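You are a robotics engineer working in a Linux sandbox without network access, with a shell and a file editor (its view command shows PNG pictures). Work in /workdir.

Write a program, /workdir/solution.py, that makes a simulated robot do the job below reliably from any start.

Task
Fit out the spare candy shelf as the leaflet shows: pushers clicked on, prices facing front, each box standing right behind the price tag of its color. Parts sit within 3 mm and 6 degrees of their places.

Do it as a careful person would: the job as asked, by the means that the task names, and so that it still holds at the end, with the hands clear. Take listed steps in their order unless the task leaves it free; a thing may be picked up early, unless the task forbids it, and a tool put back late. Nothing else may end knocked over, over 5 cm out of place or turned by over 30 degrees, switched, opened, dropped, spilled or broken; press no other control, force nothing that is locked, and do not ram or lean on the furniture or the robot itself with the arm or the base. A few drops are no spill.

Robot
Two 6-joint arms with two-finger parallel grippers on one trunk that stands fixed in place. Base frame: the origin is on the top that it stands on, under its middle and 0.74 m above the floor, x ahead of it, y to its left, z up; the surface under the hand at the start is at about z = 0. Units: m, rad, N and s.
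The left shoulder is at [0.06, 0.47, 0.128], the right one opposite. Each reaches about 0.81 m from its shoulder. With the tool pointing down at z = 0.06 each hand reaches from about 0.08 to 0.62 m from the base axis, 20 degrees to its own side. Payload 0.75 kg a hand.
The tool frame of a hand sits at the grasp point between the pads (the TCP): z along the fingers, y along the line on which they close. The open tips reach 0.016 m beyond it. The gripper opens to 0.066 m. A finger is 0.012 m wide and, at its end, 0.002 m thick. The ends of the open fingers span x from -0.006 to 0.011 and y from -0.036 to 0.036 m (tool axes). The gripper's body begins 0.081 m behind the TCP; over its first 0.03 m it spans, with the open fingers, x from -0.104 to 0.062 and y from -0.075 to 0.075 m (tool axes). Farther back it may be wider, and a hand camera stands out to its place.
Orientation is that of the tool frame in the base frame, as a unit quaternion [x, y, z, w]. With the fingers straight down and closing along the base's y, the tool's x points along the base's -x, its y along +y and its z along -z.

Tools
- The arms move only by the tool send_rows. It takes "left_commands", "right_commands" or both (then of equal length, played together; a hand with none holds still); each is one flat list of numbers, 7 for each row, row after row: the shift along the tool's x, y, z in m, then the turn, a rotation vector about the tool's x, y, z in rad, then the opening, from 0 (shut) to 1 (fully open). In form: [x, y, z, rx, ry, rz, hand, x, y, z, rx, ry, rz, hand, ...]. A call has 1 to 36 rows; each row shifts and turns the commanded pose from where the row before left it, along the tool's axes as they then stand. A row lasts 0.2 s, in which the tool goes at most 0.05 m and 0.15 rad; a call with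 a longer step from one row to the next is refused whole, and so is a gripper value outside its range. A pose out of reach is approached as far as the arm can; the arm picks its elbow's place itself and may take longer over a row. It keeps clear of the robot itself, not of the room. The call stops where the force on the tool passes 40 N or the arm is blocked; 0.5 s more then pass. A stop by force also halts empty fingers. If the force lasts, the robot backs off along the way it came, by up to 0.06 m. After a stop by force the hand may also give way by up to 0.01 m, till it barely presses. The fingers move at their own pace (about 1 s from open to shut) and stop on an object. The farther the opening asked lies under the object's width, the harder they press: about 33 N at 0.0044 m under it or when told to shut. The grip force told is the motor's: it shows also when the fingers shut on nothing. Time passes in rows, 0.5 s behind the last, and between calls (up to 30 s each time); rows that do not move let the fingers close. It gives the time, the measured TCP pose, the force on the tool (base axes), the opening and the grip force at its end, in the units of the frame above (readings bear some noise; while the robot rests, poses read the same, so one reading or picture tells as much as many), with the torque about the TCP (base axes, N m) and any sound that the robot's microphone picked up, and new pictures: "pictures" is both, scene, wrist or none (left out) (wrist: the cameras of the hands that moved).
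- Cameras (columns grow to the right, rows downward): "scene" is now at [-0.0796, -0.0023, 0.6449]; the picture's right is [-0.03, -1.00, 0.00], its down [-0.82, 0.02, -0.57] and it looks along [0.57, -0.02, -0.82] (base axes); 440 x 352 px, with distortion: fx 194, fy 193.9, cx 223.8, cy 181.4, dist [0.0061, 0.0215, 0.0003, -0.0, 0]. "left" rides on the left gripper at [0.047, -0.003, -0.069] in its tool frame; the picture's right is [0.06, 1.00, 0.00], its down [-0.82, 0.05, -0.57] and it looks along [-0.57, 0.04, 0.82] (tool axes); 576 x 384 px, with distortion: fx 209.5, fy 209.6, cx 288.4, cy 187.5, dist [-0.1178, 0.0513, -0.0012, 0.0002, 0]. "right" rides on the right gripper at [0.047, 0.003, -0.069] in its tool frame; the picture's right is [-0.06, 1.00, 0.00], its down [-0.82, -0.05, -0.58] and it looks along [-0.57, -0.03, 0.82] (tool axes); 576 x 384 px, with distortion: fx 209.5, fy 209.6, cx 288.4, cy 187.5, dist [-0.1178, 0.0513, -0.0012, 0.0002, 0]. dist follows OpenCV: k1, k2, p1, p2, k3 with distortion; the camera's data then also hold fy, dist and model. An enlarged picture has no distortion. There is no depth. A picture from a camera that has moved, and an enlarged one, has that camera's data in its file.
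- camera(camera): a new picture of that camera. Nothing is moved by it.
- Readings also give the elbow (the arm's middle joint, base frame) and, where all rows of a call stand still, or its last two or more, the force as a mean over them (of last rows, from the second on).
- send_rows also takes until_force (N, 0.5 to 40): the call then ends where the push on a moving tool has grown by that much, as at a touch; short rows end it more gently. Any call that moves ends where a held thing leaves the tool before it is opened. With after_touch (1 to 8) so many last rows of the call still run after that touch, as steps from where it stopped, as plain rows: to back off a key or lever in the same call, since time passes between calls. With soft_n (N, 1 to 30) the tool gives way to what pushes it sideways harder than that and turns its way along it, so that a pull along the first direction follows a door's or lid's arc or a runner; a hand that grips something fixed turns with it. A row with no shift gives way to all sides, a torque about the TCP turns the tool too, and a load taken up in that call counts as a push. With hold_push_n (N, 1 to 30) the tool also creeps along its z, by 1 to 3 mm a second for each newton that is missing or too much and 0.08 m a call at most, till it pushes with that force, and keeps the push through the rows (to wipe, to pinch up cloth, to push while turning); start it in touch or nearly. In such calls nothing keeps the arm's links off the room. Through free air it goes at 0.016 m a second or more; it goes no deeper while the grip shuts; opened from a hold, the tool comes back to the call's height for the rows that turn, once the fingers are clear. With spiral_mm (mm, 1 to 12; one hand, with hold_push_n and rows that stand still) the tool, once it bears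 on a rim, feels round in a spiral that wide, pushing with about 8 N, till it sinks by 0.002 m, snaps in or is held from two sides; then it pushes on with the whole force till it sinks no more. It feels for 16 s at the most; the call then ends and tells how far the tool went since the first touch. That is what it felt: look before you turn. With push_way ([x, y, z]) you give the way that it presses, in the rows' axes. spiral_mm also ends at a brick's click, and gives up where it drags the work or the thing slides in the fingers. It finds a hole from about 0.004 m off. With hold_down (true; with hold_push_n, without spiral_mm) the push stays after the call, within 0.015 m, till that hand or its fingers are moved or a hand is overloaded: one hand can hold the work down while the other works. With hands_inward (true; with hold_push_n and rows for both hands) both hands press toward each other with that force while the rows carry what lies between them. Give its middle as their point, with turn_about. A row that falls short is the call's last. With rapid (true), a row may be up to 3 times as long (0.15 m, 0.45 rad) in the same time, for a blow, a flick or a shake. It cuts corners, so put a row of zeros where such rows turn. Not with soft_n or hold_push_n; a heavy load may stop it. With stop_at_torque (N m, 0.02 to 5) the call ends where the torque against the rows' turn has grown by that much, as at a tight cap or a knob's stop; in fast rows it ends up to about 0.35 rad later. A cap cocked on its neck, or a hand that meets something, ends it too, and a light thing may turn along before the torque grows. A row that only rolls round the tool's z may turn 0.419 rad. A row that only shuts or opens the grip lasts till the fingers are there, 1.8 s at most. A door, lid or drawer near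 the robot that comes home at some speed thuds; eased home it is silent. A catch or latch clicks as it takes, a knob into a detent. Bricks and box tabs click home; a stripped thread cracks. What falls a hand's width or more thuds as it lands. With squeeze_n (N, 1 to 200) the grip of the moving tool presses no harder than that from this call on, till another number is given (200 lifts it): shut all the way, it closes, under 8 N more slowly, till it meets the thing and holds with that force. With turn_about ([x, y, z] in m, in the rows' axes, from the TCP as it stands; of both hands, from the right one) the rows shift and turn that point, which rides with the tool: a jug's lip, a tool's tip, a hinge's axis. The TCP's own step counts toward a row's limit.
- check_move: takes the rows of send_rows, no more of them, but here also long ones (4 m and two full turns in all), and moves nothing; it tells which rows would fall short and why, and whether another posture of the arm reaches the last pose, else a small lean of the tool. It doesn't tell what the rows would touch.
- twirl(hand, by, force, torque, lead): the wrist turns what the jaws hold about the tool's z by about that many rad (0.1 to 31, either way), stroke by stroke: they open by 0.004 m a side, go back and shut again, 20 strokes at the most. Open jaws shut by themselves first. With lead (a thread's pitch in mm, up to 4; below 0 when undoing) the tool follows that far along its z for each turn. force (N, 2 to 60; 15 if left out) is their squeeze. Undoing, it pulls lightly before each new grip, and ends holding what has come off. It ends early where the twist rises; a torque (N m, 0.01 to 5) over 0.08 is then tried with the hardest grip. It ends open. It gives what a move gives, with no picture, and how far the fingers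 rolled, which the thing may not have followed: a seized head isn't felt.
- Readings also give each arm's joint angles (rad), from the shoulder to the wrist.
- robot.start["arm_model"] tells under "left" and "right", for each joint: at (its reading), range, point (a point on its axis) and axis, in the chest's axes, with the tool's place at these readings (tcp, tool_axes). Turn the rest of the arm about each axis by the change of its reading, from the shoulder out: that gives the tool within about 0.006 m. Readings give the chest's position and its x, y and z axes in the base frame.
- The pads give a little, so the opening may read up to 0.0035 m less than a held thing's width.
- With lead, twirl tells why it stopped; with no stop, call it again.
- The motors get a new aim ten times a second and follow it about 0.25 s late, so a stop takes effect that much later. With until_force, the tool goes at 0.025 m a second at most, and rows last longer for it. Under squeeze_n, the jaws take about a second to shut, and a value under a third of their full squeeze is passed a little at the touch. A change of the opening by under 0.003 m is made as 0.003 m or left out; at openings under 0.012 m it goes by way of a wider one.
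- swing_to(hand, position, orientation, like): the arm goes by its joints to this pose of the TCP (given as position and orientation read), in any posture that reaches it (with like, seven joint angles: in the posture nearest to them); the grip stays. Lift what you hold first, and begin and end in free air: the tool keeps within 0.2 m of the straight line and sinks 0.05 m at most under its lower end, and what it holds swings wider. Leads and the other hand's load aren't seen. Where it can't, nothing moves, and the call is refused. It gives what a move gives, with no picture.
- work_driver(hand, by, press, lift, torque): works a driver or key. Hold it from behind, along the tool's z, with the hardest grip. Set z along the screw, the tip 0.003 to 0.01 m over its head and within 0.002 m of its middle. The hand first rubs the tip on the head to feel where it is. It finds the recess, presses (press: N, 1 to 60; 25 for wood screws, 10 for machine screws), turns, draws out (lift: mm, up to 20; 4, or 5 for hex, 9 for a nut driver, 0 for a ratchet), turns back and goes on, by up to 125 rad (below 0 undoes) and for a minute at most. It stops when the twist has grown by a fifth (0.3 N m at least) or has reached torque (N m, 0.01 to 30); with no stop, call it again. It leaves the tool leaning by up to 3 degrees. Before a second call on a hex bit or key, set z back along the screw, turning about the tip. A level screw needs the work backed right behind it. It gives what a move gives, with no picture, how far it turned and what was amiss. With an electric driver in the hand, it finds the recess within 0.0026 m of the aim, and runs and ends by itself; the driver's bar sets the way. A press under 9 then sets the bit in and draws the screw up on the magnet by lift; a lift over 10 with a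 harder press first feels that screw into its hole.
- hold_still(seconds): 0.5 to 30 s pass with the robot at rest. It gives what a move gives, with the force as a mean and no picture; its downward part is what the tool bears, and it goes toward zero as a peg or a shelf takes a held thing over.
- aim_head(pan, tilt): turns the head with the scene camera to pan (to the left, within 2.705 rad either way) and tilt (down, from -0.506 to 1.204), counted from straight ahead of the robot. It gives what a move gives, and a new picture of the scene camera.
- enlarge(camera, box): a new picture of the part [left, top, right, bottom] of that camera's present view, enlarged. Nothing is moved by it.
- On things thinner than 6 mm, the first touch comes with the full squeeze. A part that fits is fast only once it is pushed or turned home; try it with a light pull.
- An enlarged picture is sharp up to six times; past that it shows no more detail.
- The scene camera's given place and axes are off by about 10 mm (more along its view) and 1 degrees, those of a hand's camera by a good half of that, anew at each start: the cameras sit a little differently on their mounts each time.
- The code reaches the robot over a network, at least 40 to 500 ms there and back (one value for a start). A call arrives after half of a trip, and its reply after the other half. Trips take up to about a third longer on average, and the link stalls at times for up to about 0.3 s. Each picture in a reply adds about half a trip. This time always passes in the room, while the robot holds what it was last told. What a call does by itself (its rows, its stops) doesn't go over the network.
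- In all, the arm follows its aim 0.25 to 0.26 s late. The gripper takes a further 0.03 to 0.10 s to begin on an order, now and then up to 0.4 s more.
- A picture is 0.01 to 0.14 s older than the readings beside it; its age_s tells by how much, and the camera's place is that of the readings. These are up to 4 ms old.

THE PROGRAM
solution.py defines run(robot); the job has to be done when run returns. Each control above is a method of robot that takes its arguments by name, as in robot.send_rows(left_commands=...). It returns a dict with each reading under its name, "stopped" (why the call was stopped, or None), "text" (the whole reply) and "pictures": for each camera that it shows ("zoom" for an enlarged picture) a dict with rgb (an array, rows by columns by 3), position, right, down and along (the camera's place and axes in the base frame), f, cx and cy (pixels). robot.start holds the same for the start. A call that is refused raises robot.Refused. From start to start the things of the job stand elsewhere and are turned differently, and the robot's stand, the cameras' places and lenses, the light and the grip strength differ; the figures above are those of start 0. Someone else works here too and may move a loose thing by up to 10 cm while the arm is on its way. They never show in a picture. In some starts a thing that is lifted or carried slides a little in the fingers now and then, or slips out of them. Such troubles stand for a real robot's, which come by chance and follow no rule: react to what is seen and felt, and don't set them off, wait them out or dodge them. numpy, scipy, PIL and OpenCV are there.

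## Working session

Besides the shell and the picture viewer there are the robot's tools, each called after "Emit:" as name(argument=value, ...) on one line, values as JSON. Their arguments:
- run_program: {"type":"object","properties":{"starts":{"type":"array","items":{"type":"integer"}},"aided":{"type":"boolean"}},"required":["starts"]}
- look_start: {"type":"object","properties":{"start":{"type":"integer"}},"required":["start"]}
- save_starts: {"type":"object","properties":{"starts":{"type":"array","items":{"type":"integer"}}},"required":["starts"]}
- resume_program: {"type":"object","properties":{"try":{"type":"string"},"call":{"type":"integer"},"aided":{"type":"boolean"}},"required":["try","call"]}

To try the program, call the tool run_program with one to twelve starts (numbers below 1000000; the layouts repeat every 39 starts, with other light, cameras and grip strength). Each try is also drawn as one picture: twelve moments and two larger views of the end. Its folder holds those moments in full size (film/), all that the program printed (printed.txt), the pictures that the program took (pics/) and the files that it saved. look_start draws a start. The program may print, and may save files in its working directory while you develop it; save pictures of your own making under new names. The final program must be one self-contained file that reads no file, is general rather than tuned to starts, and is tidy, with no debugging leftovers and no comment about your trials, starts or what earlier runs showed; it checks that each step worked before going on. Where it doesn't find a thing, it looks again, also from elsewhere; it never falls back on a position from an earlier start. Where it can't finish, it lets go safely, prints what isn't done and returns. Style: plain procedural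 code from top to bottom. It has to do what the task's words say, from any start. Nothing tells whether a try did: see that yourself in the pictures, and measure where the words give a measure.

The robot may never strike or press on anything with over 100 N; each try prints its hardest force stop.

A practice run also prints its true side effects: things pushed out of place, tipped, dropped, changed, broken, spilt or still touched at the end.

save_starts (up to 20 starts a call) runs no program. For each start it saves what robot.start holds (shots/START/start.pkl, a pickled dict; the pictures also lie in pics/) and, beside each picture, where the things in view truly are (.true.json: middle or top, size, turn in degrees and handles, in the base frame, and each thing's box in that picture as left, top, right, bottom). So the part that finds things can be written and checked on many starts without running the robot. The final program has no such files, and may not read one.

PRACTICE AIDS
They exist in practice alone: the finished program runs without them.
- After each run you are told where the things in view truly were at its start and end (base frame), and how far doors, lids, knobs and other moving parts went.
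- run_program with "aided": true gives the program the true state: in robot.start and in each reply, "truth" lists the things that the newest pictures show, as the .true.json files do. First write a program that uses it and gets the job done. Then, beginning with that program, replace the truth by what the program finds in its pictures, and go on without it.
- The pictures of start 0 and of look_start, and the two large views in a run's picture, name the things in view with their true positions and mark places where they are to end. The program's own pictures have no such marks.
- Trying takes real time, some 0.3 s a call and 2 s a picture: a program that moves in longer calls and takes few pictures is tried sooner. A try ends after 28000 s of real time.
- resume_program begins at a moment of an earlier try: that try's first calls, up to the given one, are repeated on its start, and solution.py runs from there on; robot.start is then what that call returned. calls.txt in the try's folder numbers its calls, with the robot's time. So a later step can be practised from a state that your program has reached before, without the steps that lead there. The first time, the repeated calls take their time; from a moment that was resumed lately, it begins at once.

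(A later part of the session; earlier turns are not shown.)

```bash
cd /workdir && cat src/e_find.py
```

```text
# ---------------------------------------------------------------- looking

CLEAR_RAY = unit(np.array([0, -0.37, 1]))
GROUNDED = spread([15, 15, 1], [0.7, 0.7, 10])
SLIDING = spread([8, 8, 0.02], [0.01, 0.01, 3])
FLIPS = np.array([np.eye(4), turn(2, np.pi), turn(0, np.pi), turn(1, np.pi)])
PLAIN = 0.1


def camera_pose(world, camera):
    return world['scene'] if camera == 'scene' else tool_pose(world['arms'][camera]) @ camera_mount(world['arms'][camera])


def all_balls(world):
    return np.concatenate([robot_balls(arm) for arm in world['arms'].values()])


def enlarged(world, camera, box):
    picture = world['robot'].enlarge(camera=camera, box=[float(edge) for edge in box])['pictures']['zoom']
    return make_view(picture, camera_pose(world, camera), all_balls(world))


def look(world, camera, points, margin=0.012):
    """An enlarged view of the room round these points."""
    lens = world['robot'].start['pictures'][camera]
    size = np.array(lens['rgb'].shape[1::-1])
    local = apply(inv(camera_pose(world, camera)), points)
    local[:, 2] = np.maximum(local[:, 2], 0.03)
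    flat = np.clip(local[:, :2] / local[:, 2:], -1.3, 1.3)
    square = (flat ** 2).sum(1, keepdims=True)
    uv = flat * (1 + lens['dist'][0] * square + lens['dist'][1] * square ** 2) * lens['f'] + [lens['cx'], lens['cy']]
    rim = margin * lens['f'] / np.median(local[:, 2])
    low, high = np.clip(uv.min(0) - rim, 0, size), np.clip(uv.max(0) + rim, 0, size)
    half = size / 2 * np.clip(((high - low) / size).max(), 1 / 6, 0.85)
    middle = np.clip((low + high) / 2, half, size - half)
    return enlarged(world, camera, [*(middle - half), *(middle + half)])


def table_view(world):
    """The whole table from the head, joined from enlarged pictures."""
    lens = world['robot'].start['pictures']['scene']
    width, height = lens['rgb'].shape[1::-1]
    corner = np.array([0.03 * width, 0.15 * height])
    picture = dict(rgb=np.zeros((int(1.9 * height), int(2.8 * width), 3), np.float32), f=3 * lens['f'],
                   cx=3 * (lens['cx'] - corner[0]), cy=3 * (lens['cy'] - corner[1]))
    view = make_view(picture, world['scene'], all_balls(world))
    for place in itertools.product(range(3), range(2)):
        low = corner + np.array(place) * [width, height] * 0.305
        tile = enlarged(world, 'scene', [*low, *(low + np.array([width, height]) / 3)])
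        scale = view['f'] / tile['f']
        cv2.warpAffine(tile['rgb'][3:-3, 3:-3], np.c_[np.eye(2) * scale, view['centre'] - scale * (tile['centre'] - 3)],
                       view['rgb'].shape[1::-1], view['rgb'], cv2.INTER_LINEAR, cv2.BORDER_TRANSPARENT)
    return view


def within_reach(view):
    """The pixels that show the table where the arms can work."""
    height, width = view['rgb'].shape[:2]
    ground = at_height(view, np.mgrid[:width, :height].T.astype(float), 0.03)
    return (ground[..., 0] > 0.02) & (ground[..., 0] < 0.64) & (abs(ground[..., 1]) < 0.56)


def level(T):
    return shift(*T[:2, 3]) @ turn(2, np.arctan2(T[1, 0], T[0, 0]))


def find_shelf(world, view, tolerances):
    """The shelf's pose as the head sees it, or None."""
    patch = cv2.morphologyEx(((stain(view, 'grey') > 0.5) & within_reach(view)).astype(np.uint8), cv2.MORPH_CLOSE, np.ones((9, 9)))
    depth = cv2.distanceTransform(np.pad(patch, 1), cv2.DIST_L2, 3)[1:-1, 1:-1]
    others = obstacles(world)[len(SHELF['planes']):]
    for uv in peaks(depth, 45, 0, 5):
        poses = shift(*at_height(view, uv, 0.01)[:2]) @ turn(2, np.arange(-60, 61, 3) * DEG)
        guesses = search(SHELF, poses, view, np.log(blurred(view, 1)[..., 0] + 20), others, 0.06, 0.004, 4)
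        fits = [fit(SHELF, T, [view], others, belief(T, T, tolerances), (8, 6, 4, 3, 2, 1.5)) for T in guesses]
        T, share, _ = max(fits, key=lambda result: result[1], default=(None, 0, None))
        if share > 0.4:
            close = look(world, 'scene', apply(T, SHELF['corners']))
            T, share, _ = fit(SHELF, T, [close], others, belief(T, T, tolerances))
            if share > 0.5:
                return T
    return None


def follow_shelf(world):
    """Looks where the shelf stands now. What has been set into it goes along."""
    shelf, others = world['shelf'], obstacles(world)[len(SHELF['planes']):]
    view = look(world, 'scene', apply(shelf, SHELF['corners']), 0.03)
    fits = [fit(SHELF, shelf, [view], others, belief(shelf, shelf, SLIDING), (2, 1.2, 0.8, 0.6))]
    if fits[0][1] < 0.6:
        guesses = search(SHELF, shelf @ turn(2, np.arange(-8, 9, 1) * DEG), view, np.log(blurred(view, 1)[..., 0] + 20), others, 0.024, 0.002, 4)
        fits += [fit(SHELF, T, [view], others, belief(T, T, SLIDING), (3, 2, 1.2, 0.8, 0.6)) for T in guesses]
    T, share, _ = max(fits, key=lambda result: result[1])
    note('    shelf %.2f' % share, st(inv(shelf) @ T)[[0, 1, 5]])  #dbg
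    if share < 0.4:
        T = find_shelf(world, table_view(world), SLIDING)
    if T is None:
        raise RuntimeError('the shelf is not to be seen')
    world['shelf'] = level(T)
    for part in world['parts']:
        if part['place']:
            part['pose'] = world['shelf'] @ inv(shelf) @ part['pose']


def find_leaflet(world, view):
    others = obstacles(world)
    guesses = []
    for x, y in itertools.product((0.4, 0.5, 0.6), np.arange(-0.4, 0.41, 0.1)):
        poses = shift(x, y) @ turn(2, np.arange(-30, 31, 3) * DEG)
        guesses += search(LEAFLET, poses, view, stain(view, 'white'), others, 0.055, 0.005, 1)
    fits = [fit(LEAFLET, T, [view], others, belief(T, T, spread([30, 30, 1], [0.2, 0.5, 6])), (12, 8, 5, 3, 2))[0] for T in guesses]
    return max(fits, key=lambda T: likeness(LEAFLET, T, [view], others))


def read_leaflet(world):
    """The colours from left to right in the leaflet's picture of the finished shelf from above, or None."""
    panel = np.array([[(0.58 * z, y, z) for y in np.arange(-0.04, -0.205, -0.001)] for z in np.arange(0.005, 0.08, 0.001)])
    panel = apply(world['leaflet'], panel.reshape(-1, 3))
    view = look(world, 'scene', panel)
    uv = pixels(view, panel).reshape(75, -1, 2)
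    amounts = {colour: (sample(stain(view, colour), uv) > 0.6).sum(0) for colour in TINTS}
    if min(amount.sum() for amount in amounts.values()) < 60:
        return None
    return sorted(amounts, key=lambda colour: np.convolve(amounts[colour], np.ones(20), 'same').argmax())


def unexplained(world, part, view):
    """The pixels in reach that show neither the leaflet nor another part."""
    free = within_reach(view) & ~outline_mask(LEAFLET, world['leaflet'], view, 2)
    for other in world['parts']:
        if other is not part and other['pose'] is not None:
            free &= ~outline_mask(other['model'], other['pose'], view, 2)
    return free


def changes(part, view):
    """The pixels of the head's view that have changed since it last showed the part; all of them, if it never did."""
    if part['backdrop'] is None:
        return np.ones(view['rgb'].shape[:2], bool)
    change = np.log((blurred(view, 1) + 20) / (part['backdrop'] + np.float32(20)))
    return norm(change - np.median(change[::5, ::5], (0, 1)), axis=2) > 0.17


def has_room(world, part, T):
    """Can the part be at the pose T, without reaching into anything or being one with another part?"""
    model = part['model']
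    points = apply(T, model['points'])
    twins = [other['pose'] for other in world['parts'] if other is not part and other['model'] is model and other['pose'] is not None]
    return (min(plane_distance(obstacles(world, part), points).min(), points[:, 2].min() + 0.003) > -0.003
            and all(np.median(plane_distance(placed(model, twin), points)) > 0.004 for twin in twins))


def standing_poses(world, part, view):
    """Where the head's view may show a part standing beside the shelf as it was laid out: pairs of likeness and pose."""
    model, others = part['model'], obstacles(world, part)
    free = unexplained(world, part, view) & ~outline_mask(SHELF, world['shelf'], view, 2)
    if model is DIVIDER:
        guesses = line_guesses(view, free, [TRAY_FLOOR + 0.058], [0])
    else:
        guesses = blob_guesses(model, model['rests'][:2 if model is PUSHER else 1], view, blobs(model, view, free, 6), others)
    return [(score, T) for score, T in best_poses(model, guesses, [view], others, GROUNDED) if has_room(world, part, T)]


def note_found(part, T):
    if part['kind'] != 'pusher' and T[0, 0] < 0:
        T = T @ turn(2, np.pi)
    part.update(pose=T, unread=part['kind'] == 'tag' or (part['kind'] == 'box' and part['fallen']))


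def doubt(world, part):
    """Gives up a part's pose. The head alone isn't trusted again about that spot."""
    world['doubted'].append(middle_of(part['model'], part['pose']))
    part['pose'] = None


def read_print(world, part, view):
    """Tells by its print which side of a tag or box is the front and, if it has fallen, which is the top."""
    model, arm = part['model'], holder(world, part)
    middle = shift(*model['middle'])
    for flip in (middle @ FLIPS @ inv(middle))[:4 if part['fallen'] else 2] if part['unread'] else []:
        busy, purity = print_bands(model, part_pose(world, part) @ flip, view, obstacles(world, part))
        if part['kind'] == 'tag':
            right = busy[1] > PLAIN and (not part['fallen'] or busy[2] > 2.2 * busy[0])
        else:
            right = (purity[0] - purity[2]) * (-1 if model is BOXES['green'] else 1) > 0.1
        if right:
            note('   read', part['name'], busy * 100, purity * 100, np.diag(flip))  #dbg
            part.update(pose=part['pose'] @ flip, unread=False)
            if arm:
                arm['grip'] = arm['grip'] @ flip
            return


def survey(world, view):
    """Follows the loose parts that are still about where they were, and looks for the rest."""
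    loose = [part for part in world['parts'] if not part['place']]
    backdrop = blurred(view, 1).astype(np.uint8)
    for part in loose:
        if part['pose'] is not None and changes(part, view)[outline_mask(part['model'], part['pose'], view, 2)].mean() > 0.05:
            found = best_poses(part['model'], [part['pose']], [view], obstacles(world, part), GROUNDED)
            part['pose'] = found[0][1] if found and found[0][0] > 0.46 and not part['fallen'] else None
    for part in sorted(loose, key=lambda part: -part['model']['size']) * 2:
        for score, T in standing_poses(world, part, view)[:1] if part['pose'] is None and not part['fallen'] else []:
            if score > 0.52 and all(norm(middle_of(part['model'], T) - spot) > 0.012 for spot in world['doubted']):
                note_found(part, T)
    for part in loose:
        if part['pose'] is not None:
            part['backdrop'] = backdrop
            if not part['fallen']:
                read_print(world, part, view)


# ---------------------------------------------------------------- learning where the hands truly are

ERROR_SIZES = np.r_[spread([20, 20, 4], [0.3, 0.3, 1.5]), np.array([0.7, 0.4, 0.4, 2.5, 1.5, 2.5]) * DEG, spread([3, 3, 8], 0.5)]
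SIGHTS = [(0, 15, 0, 0.3), (-25, 30, -80, 0.27), (-20, 45, -150, 0.25), (0, 45, -40, 0.32), (25, 25, 60, 0.24),
          (-30, 35, 130, 0.26), (-50, 30, 30, 0.24), (0, 10, 0, 0.22)]


def sighting(world, arm, target, bearing, lean, roll, distance):
    """Joint angles at which the hand's camera sees the target past the fingers, or None. Angles are in degrees."""
    way = target - SHOULDER[arm['hand']]
    mirror = SIDE[arm['hand']] * DEG
    R = turn(2, np.arctan2(way[1], way[0]) + bearing * mirror) @ turn(1, -lean * DEG) @ DOWN @ turn(2, roll * mirror)
    q = joints_for(arm, shift(*target) @ R @ shift(*-apply(arm['mount'], [CLEAR_RAY * distance])[0]))
    return q if joint_room(q) > 0 and clearance(world, arm, q[None], False)[0] > 0.03 else None


def sight_shelf(world, arm, wide):
    """Where the hand's camera sees the shelf, and the weights of that measure; None if it doesn't."""
    shelf, others = world['shelf'], obstacles(world)[len(SHELF['planes']):]
    view = enlarged(world, arm['hand'], [60, 0, 516, 280] if wide else [110, 0, 466, 200])
    guesses = search(SHELF, shelf @ turn(2, np.arange(-8, 9, 2) * DEG), view, np.log(blurred(view, 1)[..., 0] + 20), others,
                     0.06 if wide else 0.03, 0.004, 3)
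    shifts = [(-8, 0), (8, 0)] + [(0, LANES[0]), (0, LANES[2])] * wide
    guesses += [T @ shift(x * MM, y * MM) for T in guesses[:1] for x, y in shifts] + [shelf]
    fits = [fit(SHELF, T, [view], others, belief(T, T, spread(20, 5)), (10, 8, 6, 4, 3, 2)) for T in guesses]
    T = max(fits, key=lambda result: result[1] - 2 * norm(result[0][:3, 3] - shelf[:3, 3]))[0]
    T, share, information = fit(SHELF, T, [view], others, belief(T, T, spread(20, 5)), (2, 1.5, 1, 0.6))
    note('   sight %.2f' % share, st(inv(shelf) @ T))  #dbg
    if share < 0.5 or norm(T[:3, 3] - shelf[:3, 3]) > (0.07 if wide else 0.035):
        return None
    return inv(view['T']) @ T, np.linalg.cholesky(inv(inv(information) + np.diag(spread(0.1, 0.04) ** 2))).T


def sights_misfit(errors, arm, shelf, sights):
    trial = dict(arm, errors=errors)
    return np.concatenate([weight @ to_step(inv(tool_pose(trial, q) @ camera_mount(trial) @ seen) @ shelf)
                           for q, seen, weight in sights] + [errors / ERROR_SIZES])


def calibrate(world, arm, first):
    """Looks at the shelf from several sides and fits the arm's errors to where it shows. True if that worked."""
    follow_shelf(world)
    sights, tried = [], 0
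    arm['errors'] = np.r_[world['arms'][OTHER[arm['hand']]]['errors'][:2], np.zeros(16)]
    for sight in SIGHTS[first:] + SIGHTS[:first]:
        q = sighting(world, arm, world['shelf'][:3, 3], *sight)
        if q is not None and tried - len(sights) < 3:
            travel(world, arm, q)
            seen, tried = sight_shelf(world, arm, not sights), tried + 1
            if seen:
                more = sights + [(arm['q'], *seen)]
                result = least_squares(sights_misfit, arm['errors'], x_scale=ERROR_SIZES, method='lm', args=(arm, world['shelf'], more))
                if np.sqrt(np.mean(result.fun ** 2)) < 2.8:
                    sights, arm['errors'] = more, result.x
    travel(world, arm, PARKED)
    note('calibrated', len(sights), tried, np.sqrt(np.mean(sights_misfit(arm['errors'], arm, world['shelf'], sights) ** 2)), arm['errors'][:3] * 1000, CLOCK[0])  #dbg
    return len(sights) >= max(4, tried - 2)


# ---------------------------------------------------------------- seeking a part that is lost

def look_down(world, spot, radius):
    """A view of a spot from the nearer hand that can get over it, each time from another side; None if neither can."""
    for arm in sorted(world['arms'].values(), key=lambda arm: norm(SHOULDER[arm['hand']] - spot)):
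        for bearing, lean, roll in world['chance'].uniform([-60, 0, -120], [40, 45, 120], (30, 3)):
            q = sighting(world, arm, spot, bearing, lean, roll, 0.17 + 0.8 * radius)
            if q is not None:
                set_grip(world, arm, OPENING)
                travel(world, arm, q)
                return look(world, arm['hand'], spot[None], radius)
    return None


def lying_poses(world, part, view, head, hints):
    """Poses of a part, however it lies, that a hand's view bears out, the best first."""
    model, others = part['model'], obstacles(world, part)
    if model is DIVIDER:
        new = cv2.dilate(changes(part, head).astype(np.float32), np.ones((13, 13)))
        poses = line_guesses(view, within_reach(view), (0.005, 0.022, 0.042, 0.062), np.arange(-90, 91, 30) * DEG)
        poses = [T for T in poses if sample(new, pixels(head, apply(T, model['points'][::12]))[None]).mean() > 0.6]
        guesses = search(model, poses, view, np.log(blurred(view, 1)[..., 2] + 20), others, 0.003, 0.003, 40) if poses else []
    else:
        guesses = blob_guesses(model, leaning_poses(model), view, blobs(model, view, unexplained(world, part, view), 2), others)
    poses = []
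    for _, T in best_poses(model, hints + guesses, [view], others, spread(25, 20)):
        if has_room(world, part, T) and all(plane_distance(placed(model, pose), apply(T, model['corners'])).max() > 0.002 for pose in poses):
            poses.append(T)
    return poses[:12]


def borne_out(world, part, poses, views, head):
    """The poses, refined, with a score of how well each of the hands' views and the head's bear them out."""
    model, others, results = part['model'], obstacles(world, part), []
    for _, T in best_poses(model, poses, views + [head], others, spread(8, 8), 0):
        scores = [best_poses(model, [T], [view], others, spread(0.5, 0.2), 0)[0][0] for view in views + [head]]
        if has_room(world, part, T):
            results.append((min(scores[:-1]) + scores[-1] / 2, T))
    dbg(world, 'seek', part, ranked(results)[0][1] if results else np.eye(4), views, ' '.join(f'{s:.2f} {st(T)}' for s, T in ranked(results)[:2]))  #dbg
    return ranked(results)


def seek(world, part, head):
    """Looks for a part with the hands' cameras, from two sides: where the head sees something new or like it, then all over."""
    model, free = part['model'], unexplained(world, part, head) & changes(part, head)
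    hints = [T for score, T in standing_poses(world, part, head)[:1] if score > 0.36]
    news = peaks(cv2.GaussianBlur(free * 1.0, (0, 0), 30), 70, 0.01, 3) if model is DIVIDER else blobs(model, head, free, 2)
    near = model['size'] / 2 + 0.025
    spots = [(middle_of(model, T), near) for T in hints if not part['fallen']] + [(at_height(head, uv, 0.02), near) for uv in news]
    for spot, radius in spots + [(spot, 0.14) for spot in apply(world['shelf'], np.outer((0, 0.28, -0.28), Y))]:
        note('SEEK', part['name'], spot * 1000)  #dbg
        views, poses = [], hints
        while len(views) < 2:
            view = look_down(world, spot, radius)
            found = borne_out(world, part, poses + lying_poses(world, part, view, head, poses), views + [view], head) if view else []
            if not found or found[0][0] < (0.62 if views else 0.5):
                break
            views, poses = views + [view], [T for _, T in found[:8]]
            spot, radius = middle_of(model, poses[0]), near
        else:
            part.update(fallen=part['fallen'] or poses[0][2, 2] < 0.95, backdrop=blurred(head, 1).astype(np.uint8))
            note_found(part, poses[0])
            for view in views:
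                read_print(world, part, view)
            return
```

```bash
cd /workdir && sed -n 1,260p src/f_skills.py
```

```text
# ---------------------------------------------------------------- ways to hold the parts (millimetres)

STAND_OFF = 0.06
LIFT = 0.07
PADS = np.array([0.002, 0, TIP / 2])


def pinches(closing, width, outward, tips, leans=range(-60, 61, 15), cost=0.0):
    """Grasps that close along one axis, with the fingertips at one of these places, coming from outward or leaning."""
    grasps = []
    for tip, lean, flip in itertools.product(tips, leans, (1, -1)):
        inward = -Rotation.from_rotvec(closing * lean * DEG).apply(outward)
        pose = frame(np.c_[np.cross(flip * closing, inward), flip * closing, inward], np.array(tip) * MM) @ shift(-0.002, 0, -TIP)
        grasps.append((pose, width * MM, cost + abs(lean) / 120))
    return grasps


def grasp_table(model, grasps, least_gap=0.001):
    poses, widths, costs = map(np.array, zip(*grasps))
    openings = np.minimum(widths + 0.012, OPENING)
    balls = moved(poses, np.array([hand_balls(opening) for opening in openings]))
    keep = (plane_distance(model['planes'], balls[..., :3]) - balls[..., 3]).min(1) > least_gap
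    costs = costs + norm(apply(poses, [PADS])[:, 0] - model['middle'], axis=1) / 0.04
    return dict(poses=poses[keep], widths=widths[keep], openings=openings[keep], balls=balls[keep], costs=costs[keep])


def both(grasps_on):
    return grasps_on(1) + grasps_on(-1)


DIVIDER_GRASPS = grasp_table(DIVIDER, pinches(Y, 3, Z, [(x, 0, 37) for x in (-50, -25, 0, 25, 50)])
                             + pinches(Y, 3, -Z, [(x, 0, 21) for x in (-35, 0, 35)])
                             + both(lambda s: pinches(Z, 58, s * Y, [(x, -s * 0.8, 29) for x in (-20, 0, 20)], [0], 2)))
PUSHER_GRASPS = grasp_table(PUSHER, pinches(X, 3.8, Z, [(-18.3, y, 45) for y in (-12, 0, 12)])
                            + both(lambda s: pinches(X, 3.8, s * Y, [(-18.3, s * 11, z) for z in (28, 48)]))
                            + pinches(Y, 30, X, [(-4, 0, 7)], range(-45, 46, 15), 0.5) + pinches(Y, 30, -Z, [(0, 0, 13)], cost=1)
                            + pinches(Y, 56, -X, [(-8, 0, 30)], cost=2))
TAG_GRASPS = grasp_table(TAGS['red'], pinches(X, 3, Z, [(0, y, z) for y in (-17, -9, 0, 9, 17) for z in (22, 26)], range(-56, 57, 8))
                         + pinches(X, 3, -Z, [(0, 0, 15)]) + both(lambda s: pinches(X, 3, s * Y, [(0, s * 9, 19)]))
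                         + both(lambda s: pinches(Y, 50, s * X, [(-s * 0.8, 0, z) for z in (12, 19, 26)], [0], 2))
                         + both(lambda s: pinches(Z, 38, s * X, [(-s * 0.8, y, 19) for y in (-12, 0, 12)], [0], 2)))
BOX_GRASPS = grasp_table(BOXES['red'], pinches(X, 26, Z, [(0, y, z) for y in (-12, 0, 12) for z in (66, 72)])
                         + pinches(X, 26, -Z, [(0, 0, 24)]) + both(lambda s: pinches(X, 26, s * Y, [(0, s * 6, z) for z in (26, 66)]))
                         + both(lambda s: pinches(Y, 62, s * X, [(-s * 7, 0, z) for z in (34, 46, 58)], (-30, 0, 30), 3)))

# For each kind, as heights over the shelf's foot: where it is carried in, meets its rim, is let go, rests, and how low it may be led.
# Its way in lists, for some heights, how far back it keeps, how far its front is tipped down and which point (x, z) is steered.
# 'push' is the force that tells that it has come down; 'play' is how freely it can move once it is in its place;
# 'slack' is how far from there it may be seen.
KINDS = {
    'divider': dict(grasps=DIVIDER_GRASPS, turns=(0, np.pi), squeeze=200, push=4.5, slack=0.003,
                    entry=0.088, rim=0.037, release=0.02, seat=0.005, lowest=0.019,
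                    way=[(20, 1.7, 9, 0, 0), (31, 0.8, 9, 0, 0), (33.5, 0.6, 9, -96, 0)],
                    tolerances=spread([0.6, 0.3, 1], [0.8, 0.8, 0.35]), play=spread([0.1, 0.1, 1], [0.05, 1, 0.05])),
    'pusher': dict(grasps=PUSHER_GRASPS, turns=(0,), squeeze=200, push=4.5,
                   entry=0.074, rim=0.016, release=0.009, seat=0.009, lowest=0.003, way=[(9, 0, 0, 0, 0)],
                   tolerances=spread([0.3, 0.3, 1], [0.7, 0.7, 0.8])),
    'tag': dict(grasps=TAG_GRASPS, turns=(0,), squeeze=200, push=6, slack=0.0028,
                entry=0.05, rim=0.02, release=0.008, seat=0.008, lowest=0.002, way=[(8, 0, 0, 0, 0)],
                tolerances=spread([0.3, 0.35, 1], [0.7, 1.0, 0.5]), play=spread([0.3, 0.3, 0.7], [1, 3, 0.2])),
    'box': dict(grasps=BOX_GRASPS, turns=(0, np.pi), squeeze=9, push=3.5, slack=0.0023,
                entry=0.072, rim=0.0218, release=0.005, seat=0.005, lowest=0.0057, way=[(12, -0.4, 0, 0, 46), (20, 2, 0, 0, 0)],
                tolerances=spread([0.5, 0.5, 1.2], [0.8, 0.8, 0.8]), play=spread([3, 3, 0.02], [0.02, 0.02, 3])),
}


# ---------------------------------------------------------------- choosing the grasps

def awkwardness(q):
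    return 0.25 / np.maximum(joint_room(q) + 0.1, 0.01)


def grasp_costs(world, arm, part, grasps, T, lift):
    """How awkward each grasp is with the part at the pose T; infinite where the hand can't come, go or lift."""
    tools = T @ grasps['poses']
    q = joints_for(arm, np.array([tools, tools @ shift(z=-STAND_OFF / 2), tools @ shift(z=-STAND_OFF), shift(z=lift) @ tools]))
    costs = np.full(len(tools), np.inf)
    planes, ground = obstacles(world, part), apply(T, part['model']['corners'])[:, 2].min()
    for i in np.flatnonzero((joint_room(q).min(0) > 0.03) & (abs(q - q[0]).max((0, 2)) < 0.9)):
        balls = np.r_[robot_balls(arm, q[:, i], grasps['openings'][i]), robot_balls(arm, q[:1, i], grasps['widths'][i])]
        gap = min(gap_to(planes, balls[:, :FINGER_BALLS], min(ground, TRAY_FLOOR) - 0.002).min(),
                  gap_to(planes, balls[:, FINGER_BALLS:], RIM).min() - 0.004, gap_to_robot(world, arm, balls, False).min() - 0.01)
        if gap > 0.001:
            costs[i] = grasps['costs'][i] + awkwardness(q[:, i]).max() + 0.003 / gap
    return costs


def on_way_in(kind, z):
    """The part's pose over its place when it is at the height z, and the point of it that is steered there."""
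    heights, *columns = np.transpose(kind['way'])
    back, tip, steered_x, steered_z = (np.interp(z / MM, heights, column) for column in columns)
    return shift(back * MM, 0, z) @ turn(1, -tip * DEG), shift(steered_x * MM, 0, steered_z * MM)


def seat_pose(world, part, place):
    return world['shelf'] @ shift(*place, KINDS[part['kind']]['seat'])


def placing_costs(world, arm, part, grasps, place):
    """The cost of each grasp at the place, for each way round that the part fits there."""
    kind = KINDS[part['kind']]
    middle = shift(z=part['model']['middle'][2])
    T = seat_pose(world, part, place) @ middle @ frame(on_way_in(kind, kind['rim'])[0][:3, :3]) @ inv(middle)
    return np.array([grasp_costs(world, arm, part, grasps, T @ turn(2, angle), kind['entry'] - kind['seat']) for angle in kind['turns']])


def present_grasp(arm):
    return grasp_table(arm['part']['model'], [(inv(arm['grip']), arm['held'], 0)], -1)


def sharing_costs(grasps, others):
    """For each two grasps, how awkward it is for both hands to hold the part at once."""
    if 'sharing' not in grasps:
        balls = others['balls'].astype(np.float32)
        gaps = np.array([ball_gap(balls, one) for one in grasps['balls'].astype(np.float32)])
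        grasps['sharing'] = np.where(gaps > 0.004, 4 + 0.02 / np.maximum(gaps, 0.004), np.inf)
    return grasps['sharing']


MEETINGS = np.array([frame(R, place) for R in Rotation.random(900, 0).as_matrix()
                     for place in ((0.22, 0, 0.2), (0.3, 0, 0.2), (0.28, 0.08, 0.22), (0.28, -0.08, 0.22))])


def meeting(world, part, giver, held, taken):
    """Joint angles at which the giver offers the part, held by the tool pose held, for the other hand's grasp taken."""
    taker, grasps = world['arms'][OTHER[giver['hand']]], KINDS[part['kind']]['grasps']
    poses = MEETINGS @ shift(*-part['model']['middle'])
    tools = poses @ held, poses @ grasps['poses'][taken]
    q = np.array([joints_for(arm, np.array([T, T @ shift(z=-STAND_OFF)])) for arm, T in zip((giver, taker), tools)])
    costs = awkwardness(q).max(1).sum(0) + sum(T[:, 2, 2] for T in tools) + 0.15 * abs(q[:, 0, :, 3]).sum(0)
    costs[(joint_room(q).min((0, 1)) < 0.15) | (abs(q[:, 0] - q[:, 1]).max((0, 2)) > 0.9)] = np.inf
    planes = obstacles(world, part)
    for i in np.argsort(costs)[:min(40, np.isfinite(costs).sum())]:
        mine, theirs = robot_balls(giver, q[0, :, i], 0.03), robot_balls(taker, q[1, :, i], 0.03)
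        if (min(gap_to(planes, mine, RIM).min(), gap_to(planes, theirs, RIM).min(), gap_to_robot(world, giver, mine, False).min(),
                gap_to_robot(world, taker, theirs, False).min()) > 0.025
                and ball_gap(mine[:, FINGER_BALLS:], theirs[0, FINGER_BALLS:]).min() > 0.015):
            return q[0, 0, i]
    return None


def plan(world, part, place):
    """The cheapest chain of (hand, grasp) that takes the part from where it is to its place, with its cost."""
    arms, grasps, giver = world['arms'], KINDS[part['kind']]['grasps'], holder(world, part)
    last = {hand: placing_costs(world, arm, part, grasps, place).min(0) for hand, arm in arms.items()}
    if giver:
        opening, first = present_grasp(giver), {giver['hand']: np.zeros(1)}
        direct = {giver['hand']: placing_costs(world, giver, part, opening, place).min(0) + 8 * giver['attempts']}
    else:
        opening, first = grasps, {hand: grasp_costs(world, arm, part, grasps, part['pose'], LIFT) + part['shunned'][hand]
                                  for hand, arm in arms.items()}
        direct = {hand: first[hand] + last[hand] for hand in HANDS}
    chains = [(costs.min(), [(hand, costs.argmin())]) for hand, costs in direct.items()]
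    if min(chains)[0] > 9:
        passing = sharing_costs(grasps, grasps) + grasps['costs'][:, None] + 1
        rest, tails = last, {hand: [[(hand, j)] for j in range(len(passing))] for hand in HANDS}
        for _ in range(3):
            for hand in first:
                total = first[hand][:, None] + sharing_costs(opening, grasps) + rest[OTHER[hand]] + part['shunned'][OTHER[hand]]
                chains += [(total[i, j], [(hand, i)] + tails[OTHER[hand]][j])
                           for i, j in zip(*np.unravel_index(np.argsort(total, None)[:40], total.shape))]
            onward = {hand: passing + rest[OTHER[hand]] for hand in HANDS}
            rest = {hand: onward[hand].min(1) for hand in HANDS}
            tails = {hand: [[(hand, j)] + tails[OTHER[hand]][k] for j, k in enumerate(onward[hand].argmin(1))] for hand in HANDS}
    for cost, chain in sorted(chains, key=lambda item: item[0]):
        if cost < np.inf and all(meeting(world, part, arms[hand], table['poses'][i], j) is not None
                                 for table, (hand, i), (_, j) in zip((opening, grasps, grasps), chain, chain[1:])):
            return cost, chain
    return np.inf, []


# ---------------------------------------------------------------- taking a part

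IN_THE_HAND = spread([3, 1.2, 3], [1, 6, 1])


def rise(world, arm, height):
    """Goes straight up, as far as the arm reaches."""
    path = straight(arm, tool_pose(arm), shift(z=height) @ tool_pose(arm))
    count = np.cumprod(joint_room(path) > min(0, joint_room(path[0]) - 0.05)).sum()
    if count > 1:
        drive(world, arm, path[:count], 0.5)


def let_go(world, arm):
    """Opens the fingers a little and draws them back."""
    part = arm['part']
    if part:
        part['pose'], arm['part'] = part_pose(world, part), None
    set_grip(world, arm, min(arm['width'] + 0.013, OPENING))
    slide(world, arm, tool_pose(arm) @ shift(z=-STAND_OFF))


def see_grip(world, arm, views):
    """Measures how the part sits in the hand, where it may have slid. True if it was seen."""
    model, others, tool = arm['part']['model'], obstacles(world, arm['part']), tool_pose(arm) @ shift(*PADS)
    expected = part_pose(world, arm['part'])
    longest = np.ptp(model['corners'], axis=0).argmax()
    starts = [expected @ shift(*np.eye(3)[longest] * far * MM) for far in (0, -6, 6, -12, 12)]
    starts += [tool @ shift(x, 0, z) @ turn(1, angle) @ inv(tool) @ expected
               for angle, x, z in itertools.product((0, -0.12, 0.12, -0.3, 0.3), (0, -0.008, 0.008), (0, 0.008))]
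    results = []
    for start in starts:
        T = fit(model, start, views, others, belief(start, tool, IN_THE_HAND), (5, 3, 2, 1.2, 0.8, 0.6))[0]
        slid = norm(apply(T, model['corners']) - apply(expected, model['corners']), axis=1).mean()
        results = ranked(results + [(likeness(model, T, views, others) - 2 * slid, T)])
        if len(results) >= (5 if model is DIVIDER else 1) and results[0][0] > 0.55:
            break
    dbg(world, 'grip', arm['part'], results[0][1], views, f"like {results[0][0]:.2f} moved {st(inv(tool_pose(arm)) @ results[0][1] @ inv(arm['grip']))}")  #dbg
    if results[0][0] > 0.25:
        arm['grip'] = inv(tool_pose(arm)) @ results[0][1]
    return results[0][0] > 0.25


def held_views(world, arm):
    corners = apply(part_pose(world, arm['part']), arm['part']['model']['corners'])
    return [look(world, camera, corners) for camera in (arm['hand'], 'scene')]


def show(world, arm):
    """Holds a part's faces up to the head in turn, until its print has been read."""
    part, poses = arm['part'], MEETINGS @ shift(*-arm['part']['model']['middle'])
    for side in (1, -1, 1, -1):
        q = joints_for(arm, poses @ inv(arm['grip']))
        facing = side * (unit(MEETINGS[:, :3, 3] - world['scene'][:3, 3]) * poses[:, :3, 0]).sum(1)
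        costs = awkwardness(q) - 2 * facing + world['chance'].random(len(q))
        q = q[np.argsort(costs)[:30]]
        q = q[(joint_room(q) > 0.05) & (clearance(world, arm, q, False) > 0.03)]
        if len(q):
            travel(world, arm, q[0])
            views = held_views(world, arm)
            for view in views if see_grip(world, arm, views) else []:
                read_print(world, part, view)
        if not part['unread']:
            return
    raise RuntimeError(f"the print of the {part['name']} can't be made out")


def put_down(world, arm):
    """Lays the held part down where it was taken from or in front of the shelf, as it will lie firmly if the hand can."""
    part, grasp = arm['part'], present_grasp(arm)
    poses = [shift(*spot, TRAY_FLOOR + 0.002) @ turn(2, angle) @ rest for rest in part['model']['rests'][::-1] + leaning_poses(part['model'])
             for spot in (part['origin'], (0.14, 0.1), (0.14, -0.1)) for angle in np.arange(0, 360, 30) * DEG]
    others = obstacles(world, part)
    for T in poses:
        if plane_distance(others, apply(T, part['model']['points'])).min() > 0.01 and grasp_costs(world, arm, part, grasp, T, LIFT)[0] < np.inf:
            travel(world, arm, joints_for(arm, shift(z=LIFT) @ T @ inv(arm['grip'])))
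            slide(world, arm, T @ inv(arm['grip']), 0.3)
            let_go(world, arm)
            part.update(pose=None, fallen=True)
            return
    raise RuntimeError(f"there is no room to put the {part['name']} down")


def close_on(world, arm, part, index):
    """Steers the open fingers round a part by the hand's camera and shuts them. Gives the part's pose."""
    kind, model = KINDS[part['kind']], part['model']
    grasp, width = kind['grasps']['poses'][index], kind['grasps']['widths'][index]
```

```bash
cd /workdir && sed -n 260,510p src/f_skills.py
```

```text
    grasp, width = kind['grasps']['poses'][index], kind['grasps']['widths'][index]
    pose, others = part_pose(world, part), obstacles(world, part)
    for back in (0.03, 0):
        views = [look(world, arm['hand'], apply(pose, model['corners']))]
        found = best_poses(model, [pose], views, others, spread(3, 2) if holder(world, part) else spread([5, 5, 2], [1, 1, 4]))
        dbg(world, 'take', part, found[0][1] if found else pose, views, f"like {found[0][0]:.2f} moved {st(inv(pose) @ found[0][1])}" if found else 'none')  #dbg
        if not found or found[0][0] < (0.28 if holder(world, part) else 0.4):
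            if not holder(world, part):
                doubt(world, part)
            raise RuntimeError(f"the {part['name']} is not where it was")
        pose = found[0][1]
        goal = pose @ grasp @ shift(z=-back)
        slide(world, arm, goal, 0.3)
        if norm(tool_pose(arm)[:3, 3] - goal[:3, 3]) > 0.008:
            raise RuntimeError(f"something is in the way of the fingers at the {part['name']}")
        settle(world, arm, np.eye(4), goal, spread([1.5, 0.8, 1.5], [1, 1.5, 0.8]))
    by_edges = width > 10 * np.ptp(model['corners'], axis=0).min()
    if by_edges:
        glide(world, arm, np.eye(4), goal @ shift(z=0.003), spread(1, 1))
    set_grip(world, arm, 0, squeeze_n=15 if by_edges else kind['squeeze'])
    note('   closed', arm['width'], st(inv(goal) @ tool_pose(arm)))  #dbg
    if abs(arm['width'] - width + 0.001) > 0.0015 + 0.08 * width:
        raise RuntimeError(f"the fingers missed the {part['name']}")
    return pose


def take(world, arm, part, index):
    """Takes a part that stands free or that the other hand offers."""
    grasps, giver = KINDS[part['kind']]['grasps'], holder(world, part)
    grasp = grasps['poses'][index]
    stand_off = part_pose(world, part) @ grasp @ shift(z=-STAND_OFF)
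    set_grip(world, arm, grasps['openings'][index])
    travel(world, arm, joints_for(arm, stand_off))
    try:
        pose = close_on(world, arm, part, index)
    except RuntimeError:
        part['shunned'][arm['hand']][index] += 1.5
        set_grip(world, arm, grasps['openings'][index])
        slide(world, arm, stand_off)
        raise
    grip = from_step(to_step(inv(tool_pose(arm)) @ pose @ grasp) * [1, 0, 1, 0, 1, 0]) @ inv(grasp)
    arm.update(part=part, grip=grip, held=arm['width'], attempts=0)
    if giver:
        giver['part'] = None
        let_go(world, giver)
    else:
        part['origin'] = middle_of(part['model'], pose)[:2]
        rise(world, arm, LIFT)


# ---------------------------------------------------------------- setting a part into the shelf

SIGHT_TURNS = np.array([turn(2, bearing) @ turn(1, np.pi / 2 + pitch) @ turn(2, roll) @ shift(z=-distance)
                        for bearing, pitch, roll, distance in itertools.product(np.arange(0, 360, 15) * DEG, np.array([25, 40, 55]) * DEG,
                                                                                np.arange(0, 360, 45) * DEG, (0.2, 0.27))])


def watch(world, arm, points, busy):
    """Takes the hand's camera to where it sees these points from another side than the head, clear of the busy balls."""
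    middle = points.mean(0)
    aside = frame(Rotation.align_vectors([Z], [CLEAR_RAY])[0].as_matrix())
    cameras = shift(*middle) @ SIGHT_TURNS @ aside
    q = joints_for(arm, cameras @ inv(camera_mount(arm)))
    cameras, q = cameras[joint_room(q) > 0.1], q[joint_room(q) > 0.1]
    planes, balls = obstacles(world, world['arms'][OTHER[arm['hand']]]['part']), robot_balls(arm, q, OPENING)
    clear = (gap_to(planes, balls, RIM) > 0.03) & (gap_to_robot(world, arm, balls, False) > 0.03) & (ball_gap(balls[:, ::2], busy[::2]) > 0.04)
    choices = []
    for camera, joints, own in zip(cameras[clear], q[clear], balls[clear]):
        eye, local = camera[:3, 3], apply(inv(camera), points)
        seen = (abs(local[:, 1]) < 0.85 * local[:, 2]) & ~behind_pieces(planes, eye, points, 0, 0.001)
        seen &= ~behind_balls(np.r_[busy, own[:FINGER_BALLS]], eye, points)
        apart = norm(np.cross(unit(eye - middle), unit(world['scene'][:3, 3] - middle)))
        choices.append((seen.mean() * (0.3 + apart) - 0.8 * norm(eye - middle) - 0.03 * norm(joints - arm['q']), joints))
    for _, joints in ranked(choices)[:6]:
        if route(world, arm, joints):
            set_grip(world, arm, OPENING)
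            travel(world, arm, joints)
            return


def fitted_shelf(world, parts):
    """The shelf and these parts in it as one shape."""
    model = dict(SHELF)
    for part in parts:
        T, own = inv(world['shelf']) @ part['pose'], part['model']
        more = dict(own, points=apply(T, own['points']), planes=placed(own, T), sign=0 * own['sign'], weight=0.2 * own['weight'],
                    **{key: own[key] @ T[:3, :3].T for key in ('along', 'upper', 'lower')})
        for key in ('points', 'along', 'upper', 'lower', 'rounding', 'sign', 'weight', 'creased', 'top', 'planes'):
            model[key] = np.concatenate([model[key], more[key]])
    return model


def shelf_views(world, part, points):
    """Views of these points of a part from the head and the hands, each placed exactly by the shelf that it shows."""
    fixed = [other for other in world['parts'] if other['place'] and other['kind'] != 'box' and other is not part]
    shelf, model, others = world['shelf'], fitted_shelf(world, fixed), obstacles(world, *fixed)[len(SHELF['planes']):]
    prior = belief(shelf, shift(*points.mean(0)), spread(2, 0.4))
    views = []
    for camera in ['scene'] + [hand for hand, arm in world['arms'].items() if norm(arm['q'] - PARKED) > 0.2]:
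        view = look(world, camera, points, 0.035)
        T, share, _ = fit(model, shelf, [view], others, prior, (3, 2, 1.2, 0.8, 0.6))
        note('    view', camera, '%.2f' % share, st(inv(shift(*points.mean(0))) @ T @ inv(shelf) @ shift(*points.mean(0))))  #dbg
        if share > 0.25:
            view['T'] = shelf @ inv(T) @ view['T']
            views.append(view)
    return views


def height(arm):
    return (tool_pose(arm) @ arm['grip'])[2, 3]


def lower(world, arm, kind, site):
    """Lowers the held part in small steps along its way in. True if something bears it before the way ends."""
    forces, heights = [], []
    while len(heights) < 45 and height(arm) > kind['lowest']:
        pose, steered = on_way_in(kind, max(height(arm) - 0.0022, kind['lowest'] - 0.0007))
        reply = glide(world, arm, arm['grip'] @ steered, site @ pose @ steered, kind['tolerances'] * [1, 1, 0.7, 2, 2, 2])
        forces.append(reply[arm['hand'] + '_mean force'][2])
        heights.append(height(arm))
        note('     lower', st(inv(site @ pose @ steered) @ tool_pose(arm) @ arm['grip'] @ steered)[[0, 1, 3, 4, 5]], 'z %.1f' % (1000 * height(arm)), np.array(reply[arm['hand'] + '_mean force']), extra(reply))  #dbg
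        limit = kind['push'] if heights[-1] < kind['release'] + 0.004 else 4.5
        if forces[-1] > max(forces[:2]) + limit or (len(heights) > 8 and heights[-9] - heights[-1] < 0.0008):
            return True
    return False


def press_home(world, arm):
    """Pushes harder and harder from the fingertips toward the stud, until the pusher snaps on."""
    for newtons in (10, 15, 20, 25, 29, 33, 36):
        if 'snap' in world['heard']:
            return
        stud = (arm['grip'] @ shift(z=0.004))[:3, 3]
        torques = jacobian(arm['hand'], arm['q'], shift(*stud))[:3].T @ (newtons * unit(stud - PADS - 0.012 * arm['grip'][:3, 2]))
        reply = command(world, arm, np.array([arm['q'] + torques / STIFFNESS] * 4))
        note('     press', newtons, st(inv(world['shelf']) @ tool_pose(arm) @ arm['grip']), reply[arm['hand'] + '_mean force'], extra(reply))  #dbg


def is_down(world, arm, place, slack):
    """Is the held part where it can be let go, with all of its lower corners down?"""
    kind, corners = KINDS[arm['part']['kind']], arm['part']['model']['corners']
    pose, steered = on_way_in(kind, kind['release'])
    miss = inv(world['shelf'] @ shift(*place) @ pose) @ part_pose(world, arm['part'])
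    step = to_step(inv(steered) @ miss @ steered)
    return norm(step[:2]) < slack and norm(step[3:]) < 3.5 * DEG and apply(miss, corners[corners[:, 2] == 0])[:, 2].max() < 0.0027


def check_place(world, part, views, guesses=()):
    """Counts a part as loose again unless the views show it at its place, a tag with its price to the front."""
    kind, model, seat, others = KINDS[part['kind']], part['model'], part['pose'], obstacles(world, part)
    fits = [fit(model, T, views, others, belief(T, T @ shift(z=0.006), kind['play']), (6, 4, 2.5, 1.5, 1))[0] for T in (seat, *guesses)]
    score, T = ranked([(likeness(model, T, views, others), T) for T in fits])[0]
    miss = to_step(shift(*-model['middle']) @ inv(seat) @ T @ shift(*model['middle']))
    dbg(world, 'done' if guesses else 'stock', part, T, views if guesses else [], f"like {score:.2f} off {st(from_step(miss))}")  #dbg
    if score < 0.3:
        part.update(place=None, pose=None, fallen=True)
    elif norm([*miss[:2], max(miss[2], 0)]) > kind['slack'] or norm(miss[3:]) > 5.8 * DEG:
        part.update(place=None, pose=T)
    elif part['kind'] == 'tag' and print_bands(model, T, views[0], others)[0, 1] < 0.7 * PLAIN:
        part.update(place=None, pose=T, unread=True)
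    if not part['place']: note('   ASTRAY', part['name'])  #dbg


def measure(world, arm, place):
    """Sees where the shelf stands and how the part sits in the hand."""
    part = arm['part']
    follow_shelf(world)
    corners = apply(np.array([part_pose(world, part), seat_pose(world, part, place)]), part['model']['corners'])
    return see_grip(world, arm, shelf_views(world, part, corners.reshape(-1, 3)))


def hover(world, arm, place, aside):
    """Takes the held part up to where it is carried in, and from there lines it up just over its rim."""
    kind, site = KINDS[arm['part']['kind']], world['shelf'] @ shift(*place) @ aside
    if height(arm) < kind['entry'] - 0.01:
        rise(world, arm, kind['entry'] - height(arm))
    slide(world, arm, site @ on_way_in(kind, kind['entry'] - 0.004)[0] @ inv(arm['grip']), 0.3)
    pose, steered = on_way_in(kind, kind['rim'] + 0.009)
    line_up(world, arm, arm['grip'] @ steered, site @ pose @ steered, kind['tolerances'] * [3, 3, 2, 1, 1, 1], -0.012 * Z)
    measure(world, arm, place)


# How far aside a part is tried, one time after the other: along x, along y, and at its ends by turning it.
FEELERS = np.array([(0, 0, 0), (0, 0, 0), (0.3, 0.3, 0), (0, 0, -0.5), (-0.3, -0.3, -0.5), (0.3, -0.5, -0.5),
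                    (0, 0, 0.5), (-0.3, 0.5, 0.5), (0, -0.8, 0.5), (0.7, 0.2, 0), (-0.7, -0.2, 0), (0, 0.8, 0)]) * MM


FEELERS = np.array([(0, 0), (0, 0), (0.3, 0.3), (-0.3, -0.3), (0, 0), (0.3, -0.5), (-0.3, 0.5), (0, 0),
                    (0, 0), (0.7, 0.2), (-0.7, -0.2), (0, -0.8)]) * MM


def feel_in(world, arm, part, place):
    """Lowers the part till it sits. Where it comes down on a rim, it is lifted a little and tried a hair aside."""
    kind, askew = KINDS[part['kind']], False
    for count, feeler in enumerate(FEELERS):
        aside = shift(*feeler[:2]) @ turn(2, 2 * feeler[2] / part['model']['size'])
        if askew or count % 3 == 0:
            hover(world, arm, place, aside)
        site = world['shelf'] @ shift(*place) @ aside
        borne = lower(world, arm, kind, site)
        if part['kind'] == 'pusher':
            if height(arm) < kind['release'] + 0.004:
                press_home(world, arm)
                relax(world, arm)
            if 'snap' in world['heard']:
                return
        elif height(arm) < kind['release'] + 0.004:
            if borne:
                relax(world, arm)
            if measure(world, arm, place) and is_down(world, arm, place, 0.0013 if part['kind'] == 'box' and count < 3 else 0.0024):
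                return
        note('   NOT IN', st(inv(seat_pose(world, part, place)) @ part_pose(world, part)))  #dbg
        lifted = site @ shift(z=0.007) @ on_way_in(kind, height(arm))[0]
        settle(world, arm, arm['grip'], lifted, kind['tolerances'] * [3, 3, 1.5, 2, 2, 2])
        measure(world, arm, place)
        askew = missed(arm, arm['grip'], lifted, kind['tolerances'])[3:].max() > 3.5
    raise RuntimeError(f"the {part['name']} doesn't go in")


def set_in(world, arm, part, place):
    """Carries the held part over its place, sets it in while the other hand watches, and lets go."""
    kind, model = KINDS[part['kind']], part['model']
    arm['attempts'] += 1
    arm['grip'] = arm['grip'] @ turn(2, kind['turns'][placing_costs(world, arm, part, present_grasp(arm), place).argmin()])
    entry = world['shelf'] @ shift(*place) @ on_way_in(kind, kind['entry'])[0]
    over, seat = (shift(z=z - kind['entry']) @ entry for z in (kind['rim'] + 0.009, kind['seat']))
    travel(world, arm, joints_for(arm, entry @ inv(arm['grip'])))
    busy = robot_balls(arm, joints_for(arm, np.array([entry, seat]) @ inv(arm['grip']))).reshape(-1, 4)
    watch(world, world['arms'][OTHER[arm['hand']]], apply(over, model['points'][model['points'][:, 2] < 0.02][::5]), busy)
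    measure(world, arm, place)
    world['heard'] = ''
    try:
        feel_in(world, arm, part, place)
    except RuntimeError:
        if part['kind'] != 'pusher' or 'snap' not in world['heard']:
            raise
    released, arm['part'] = part_pose(world, part), None
    part.update(place=place, pose=seat_pose(world, part, place), fallen=False)
    let_go(world, arm)
    rise(world, arm, 0.04)
    if part['kind'] != 'pusher':
        follow_shelf(world)
        check_place(world, part, shelf_views(world, part, apply(part['pose'], model['corners'])), [released])
```

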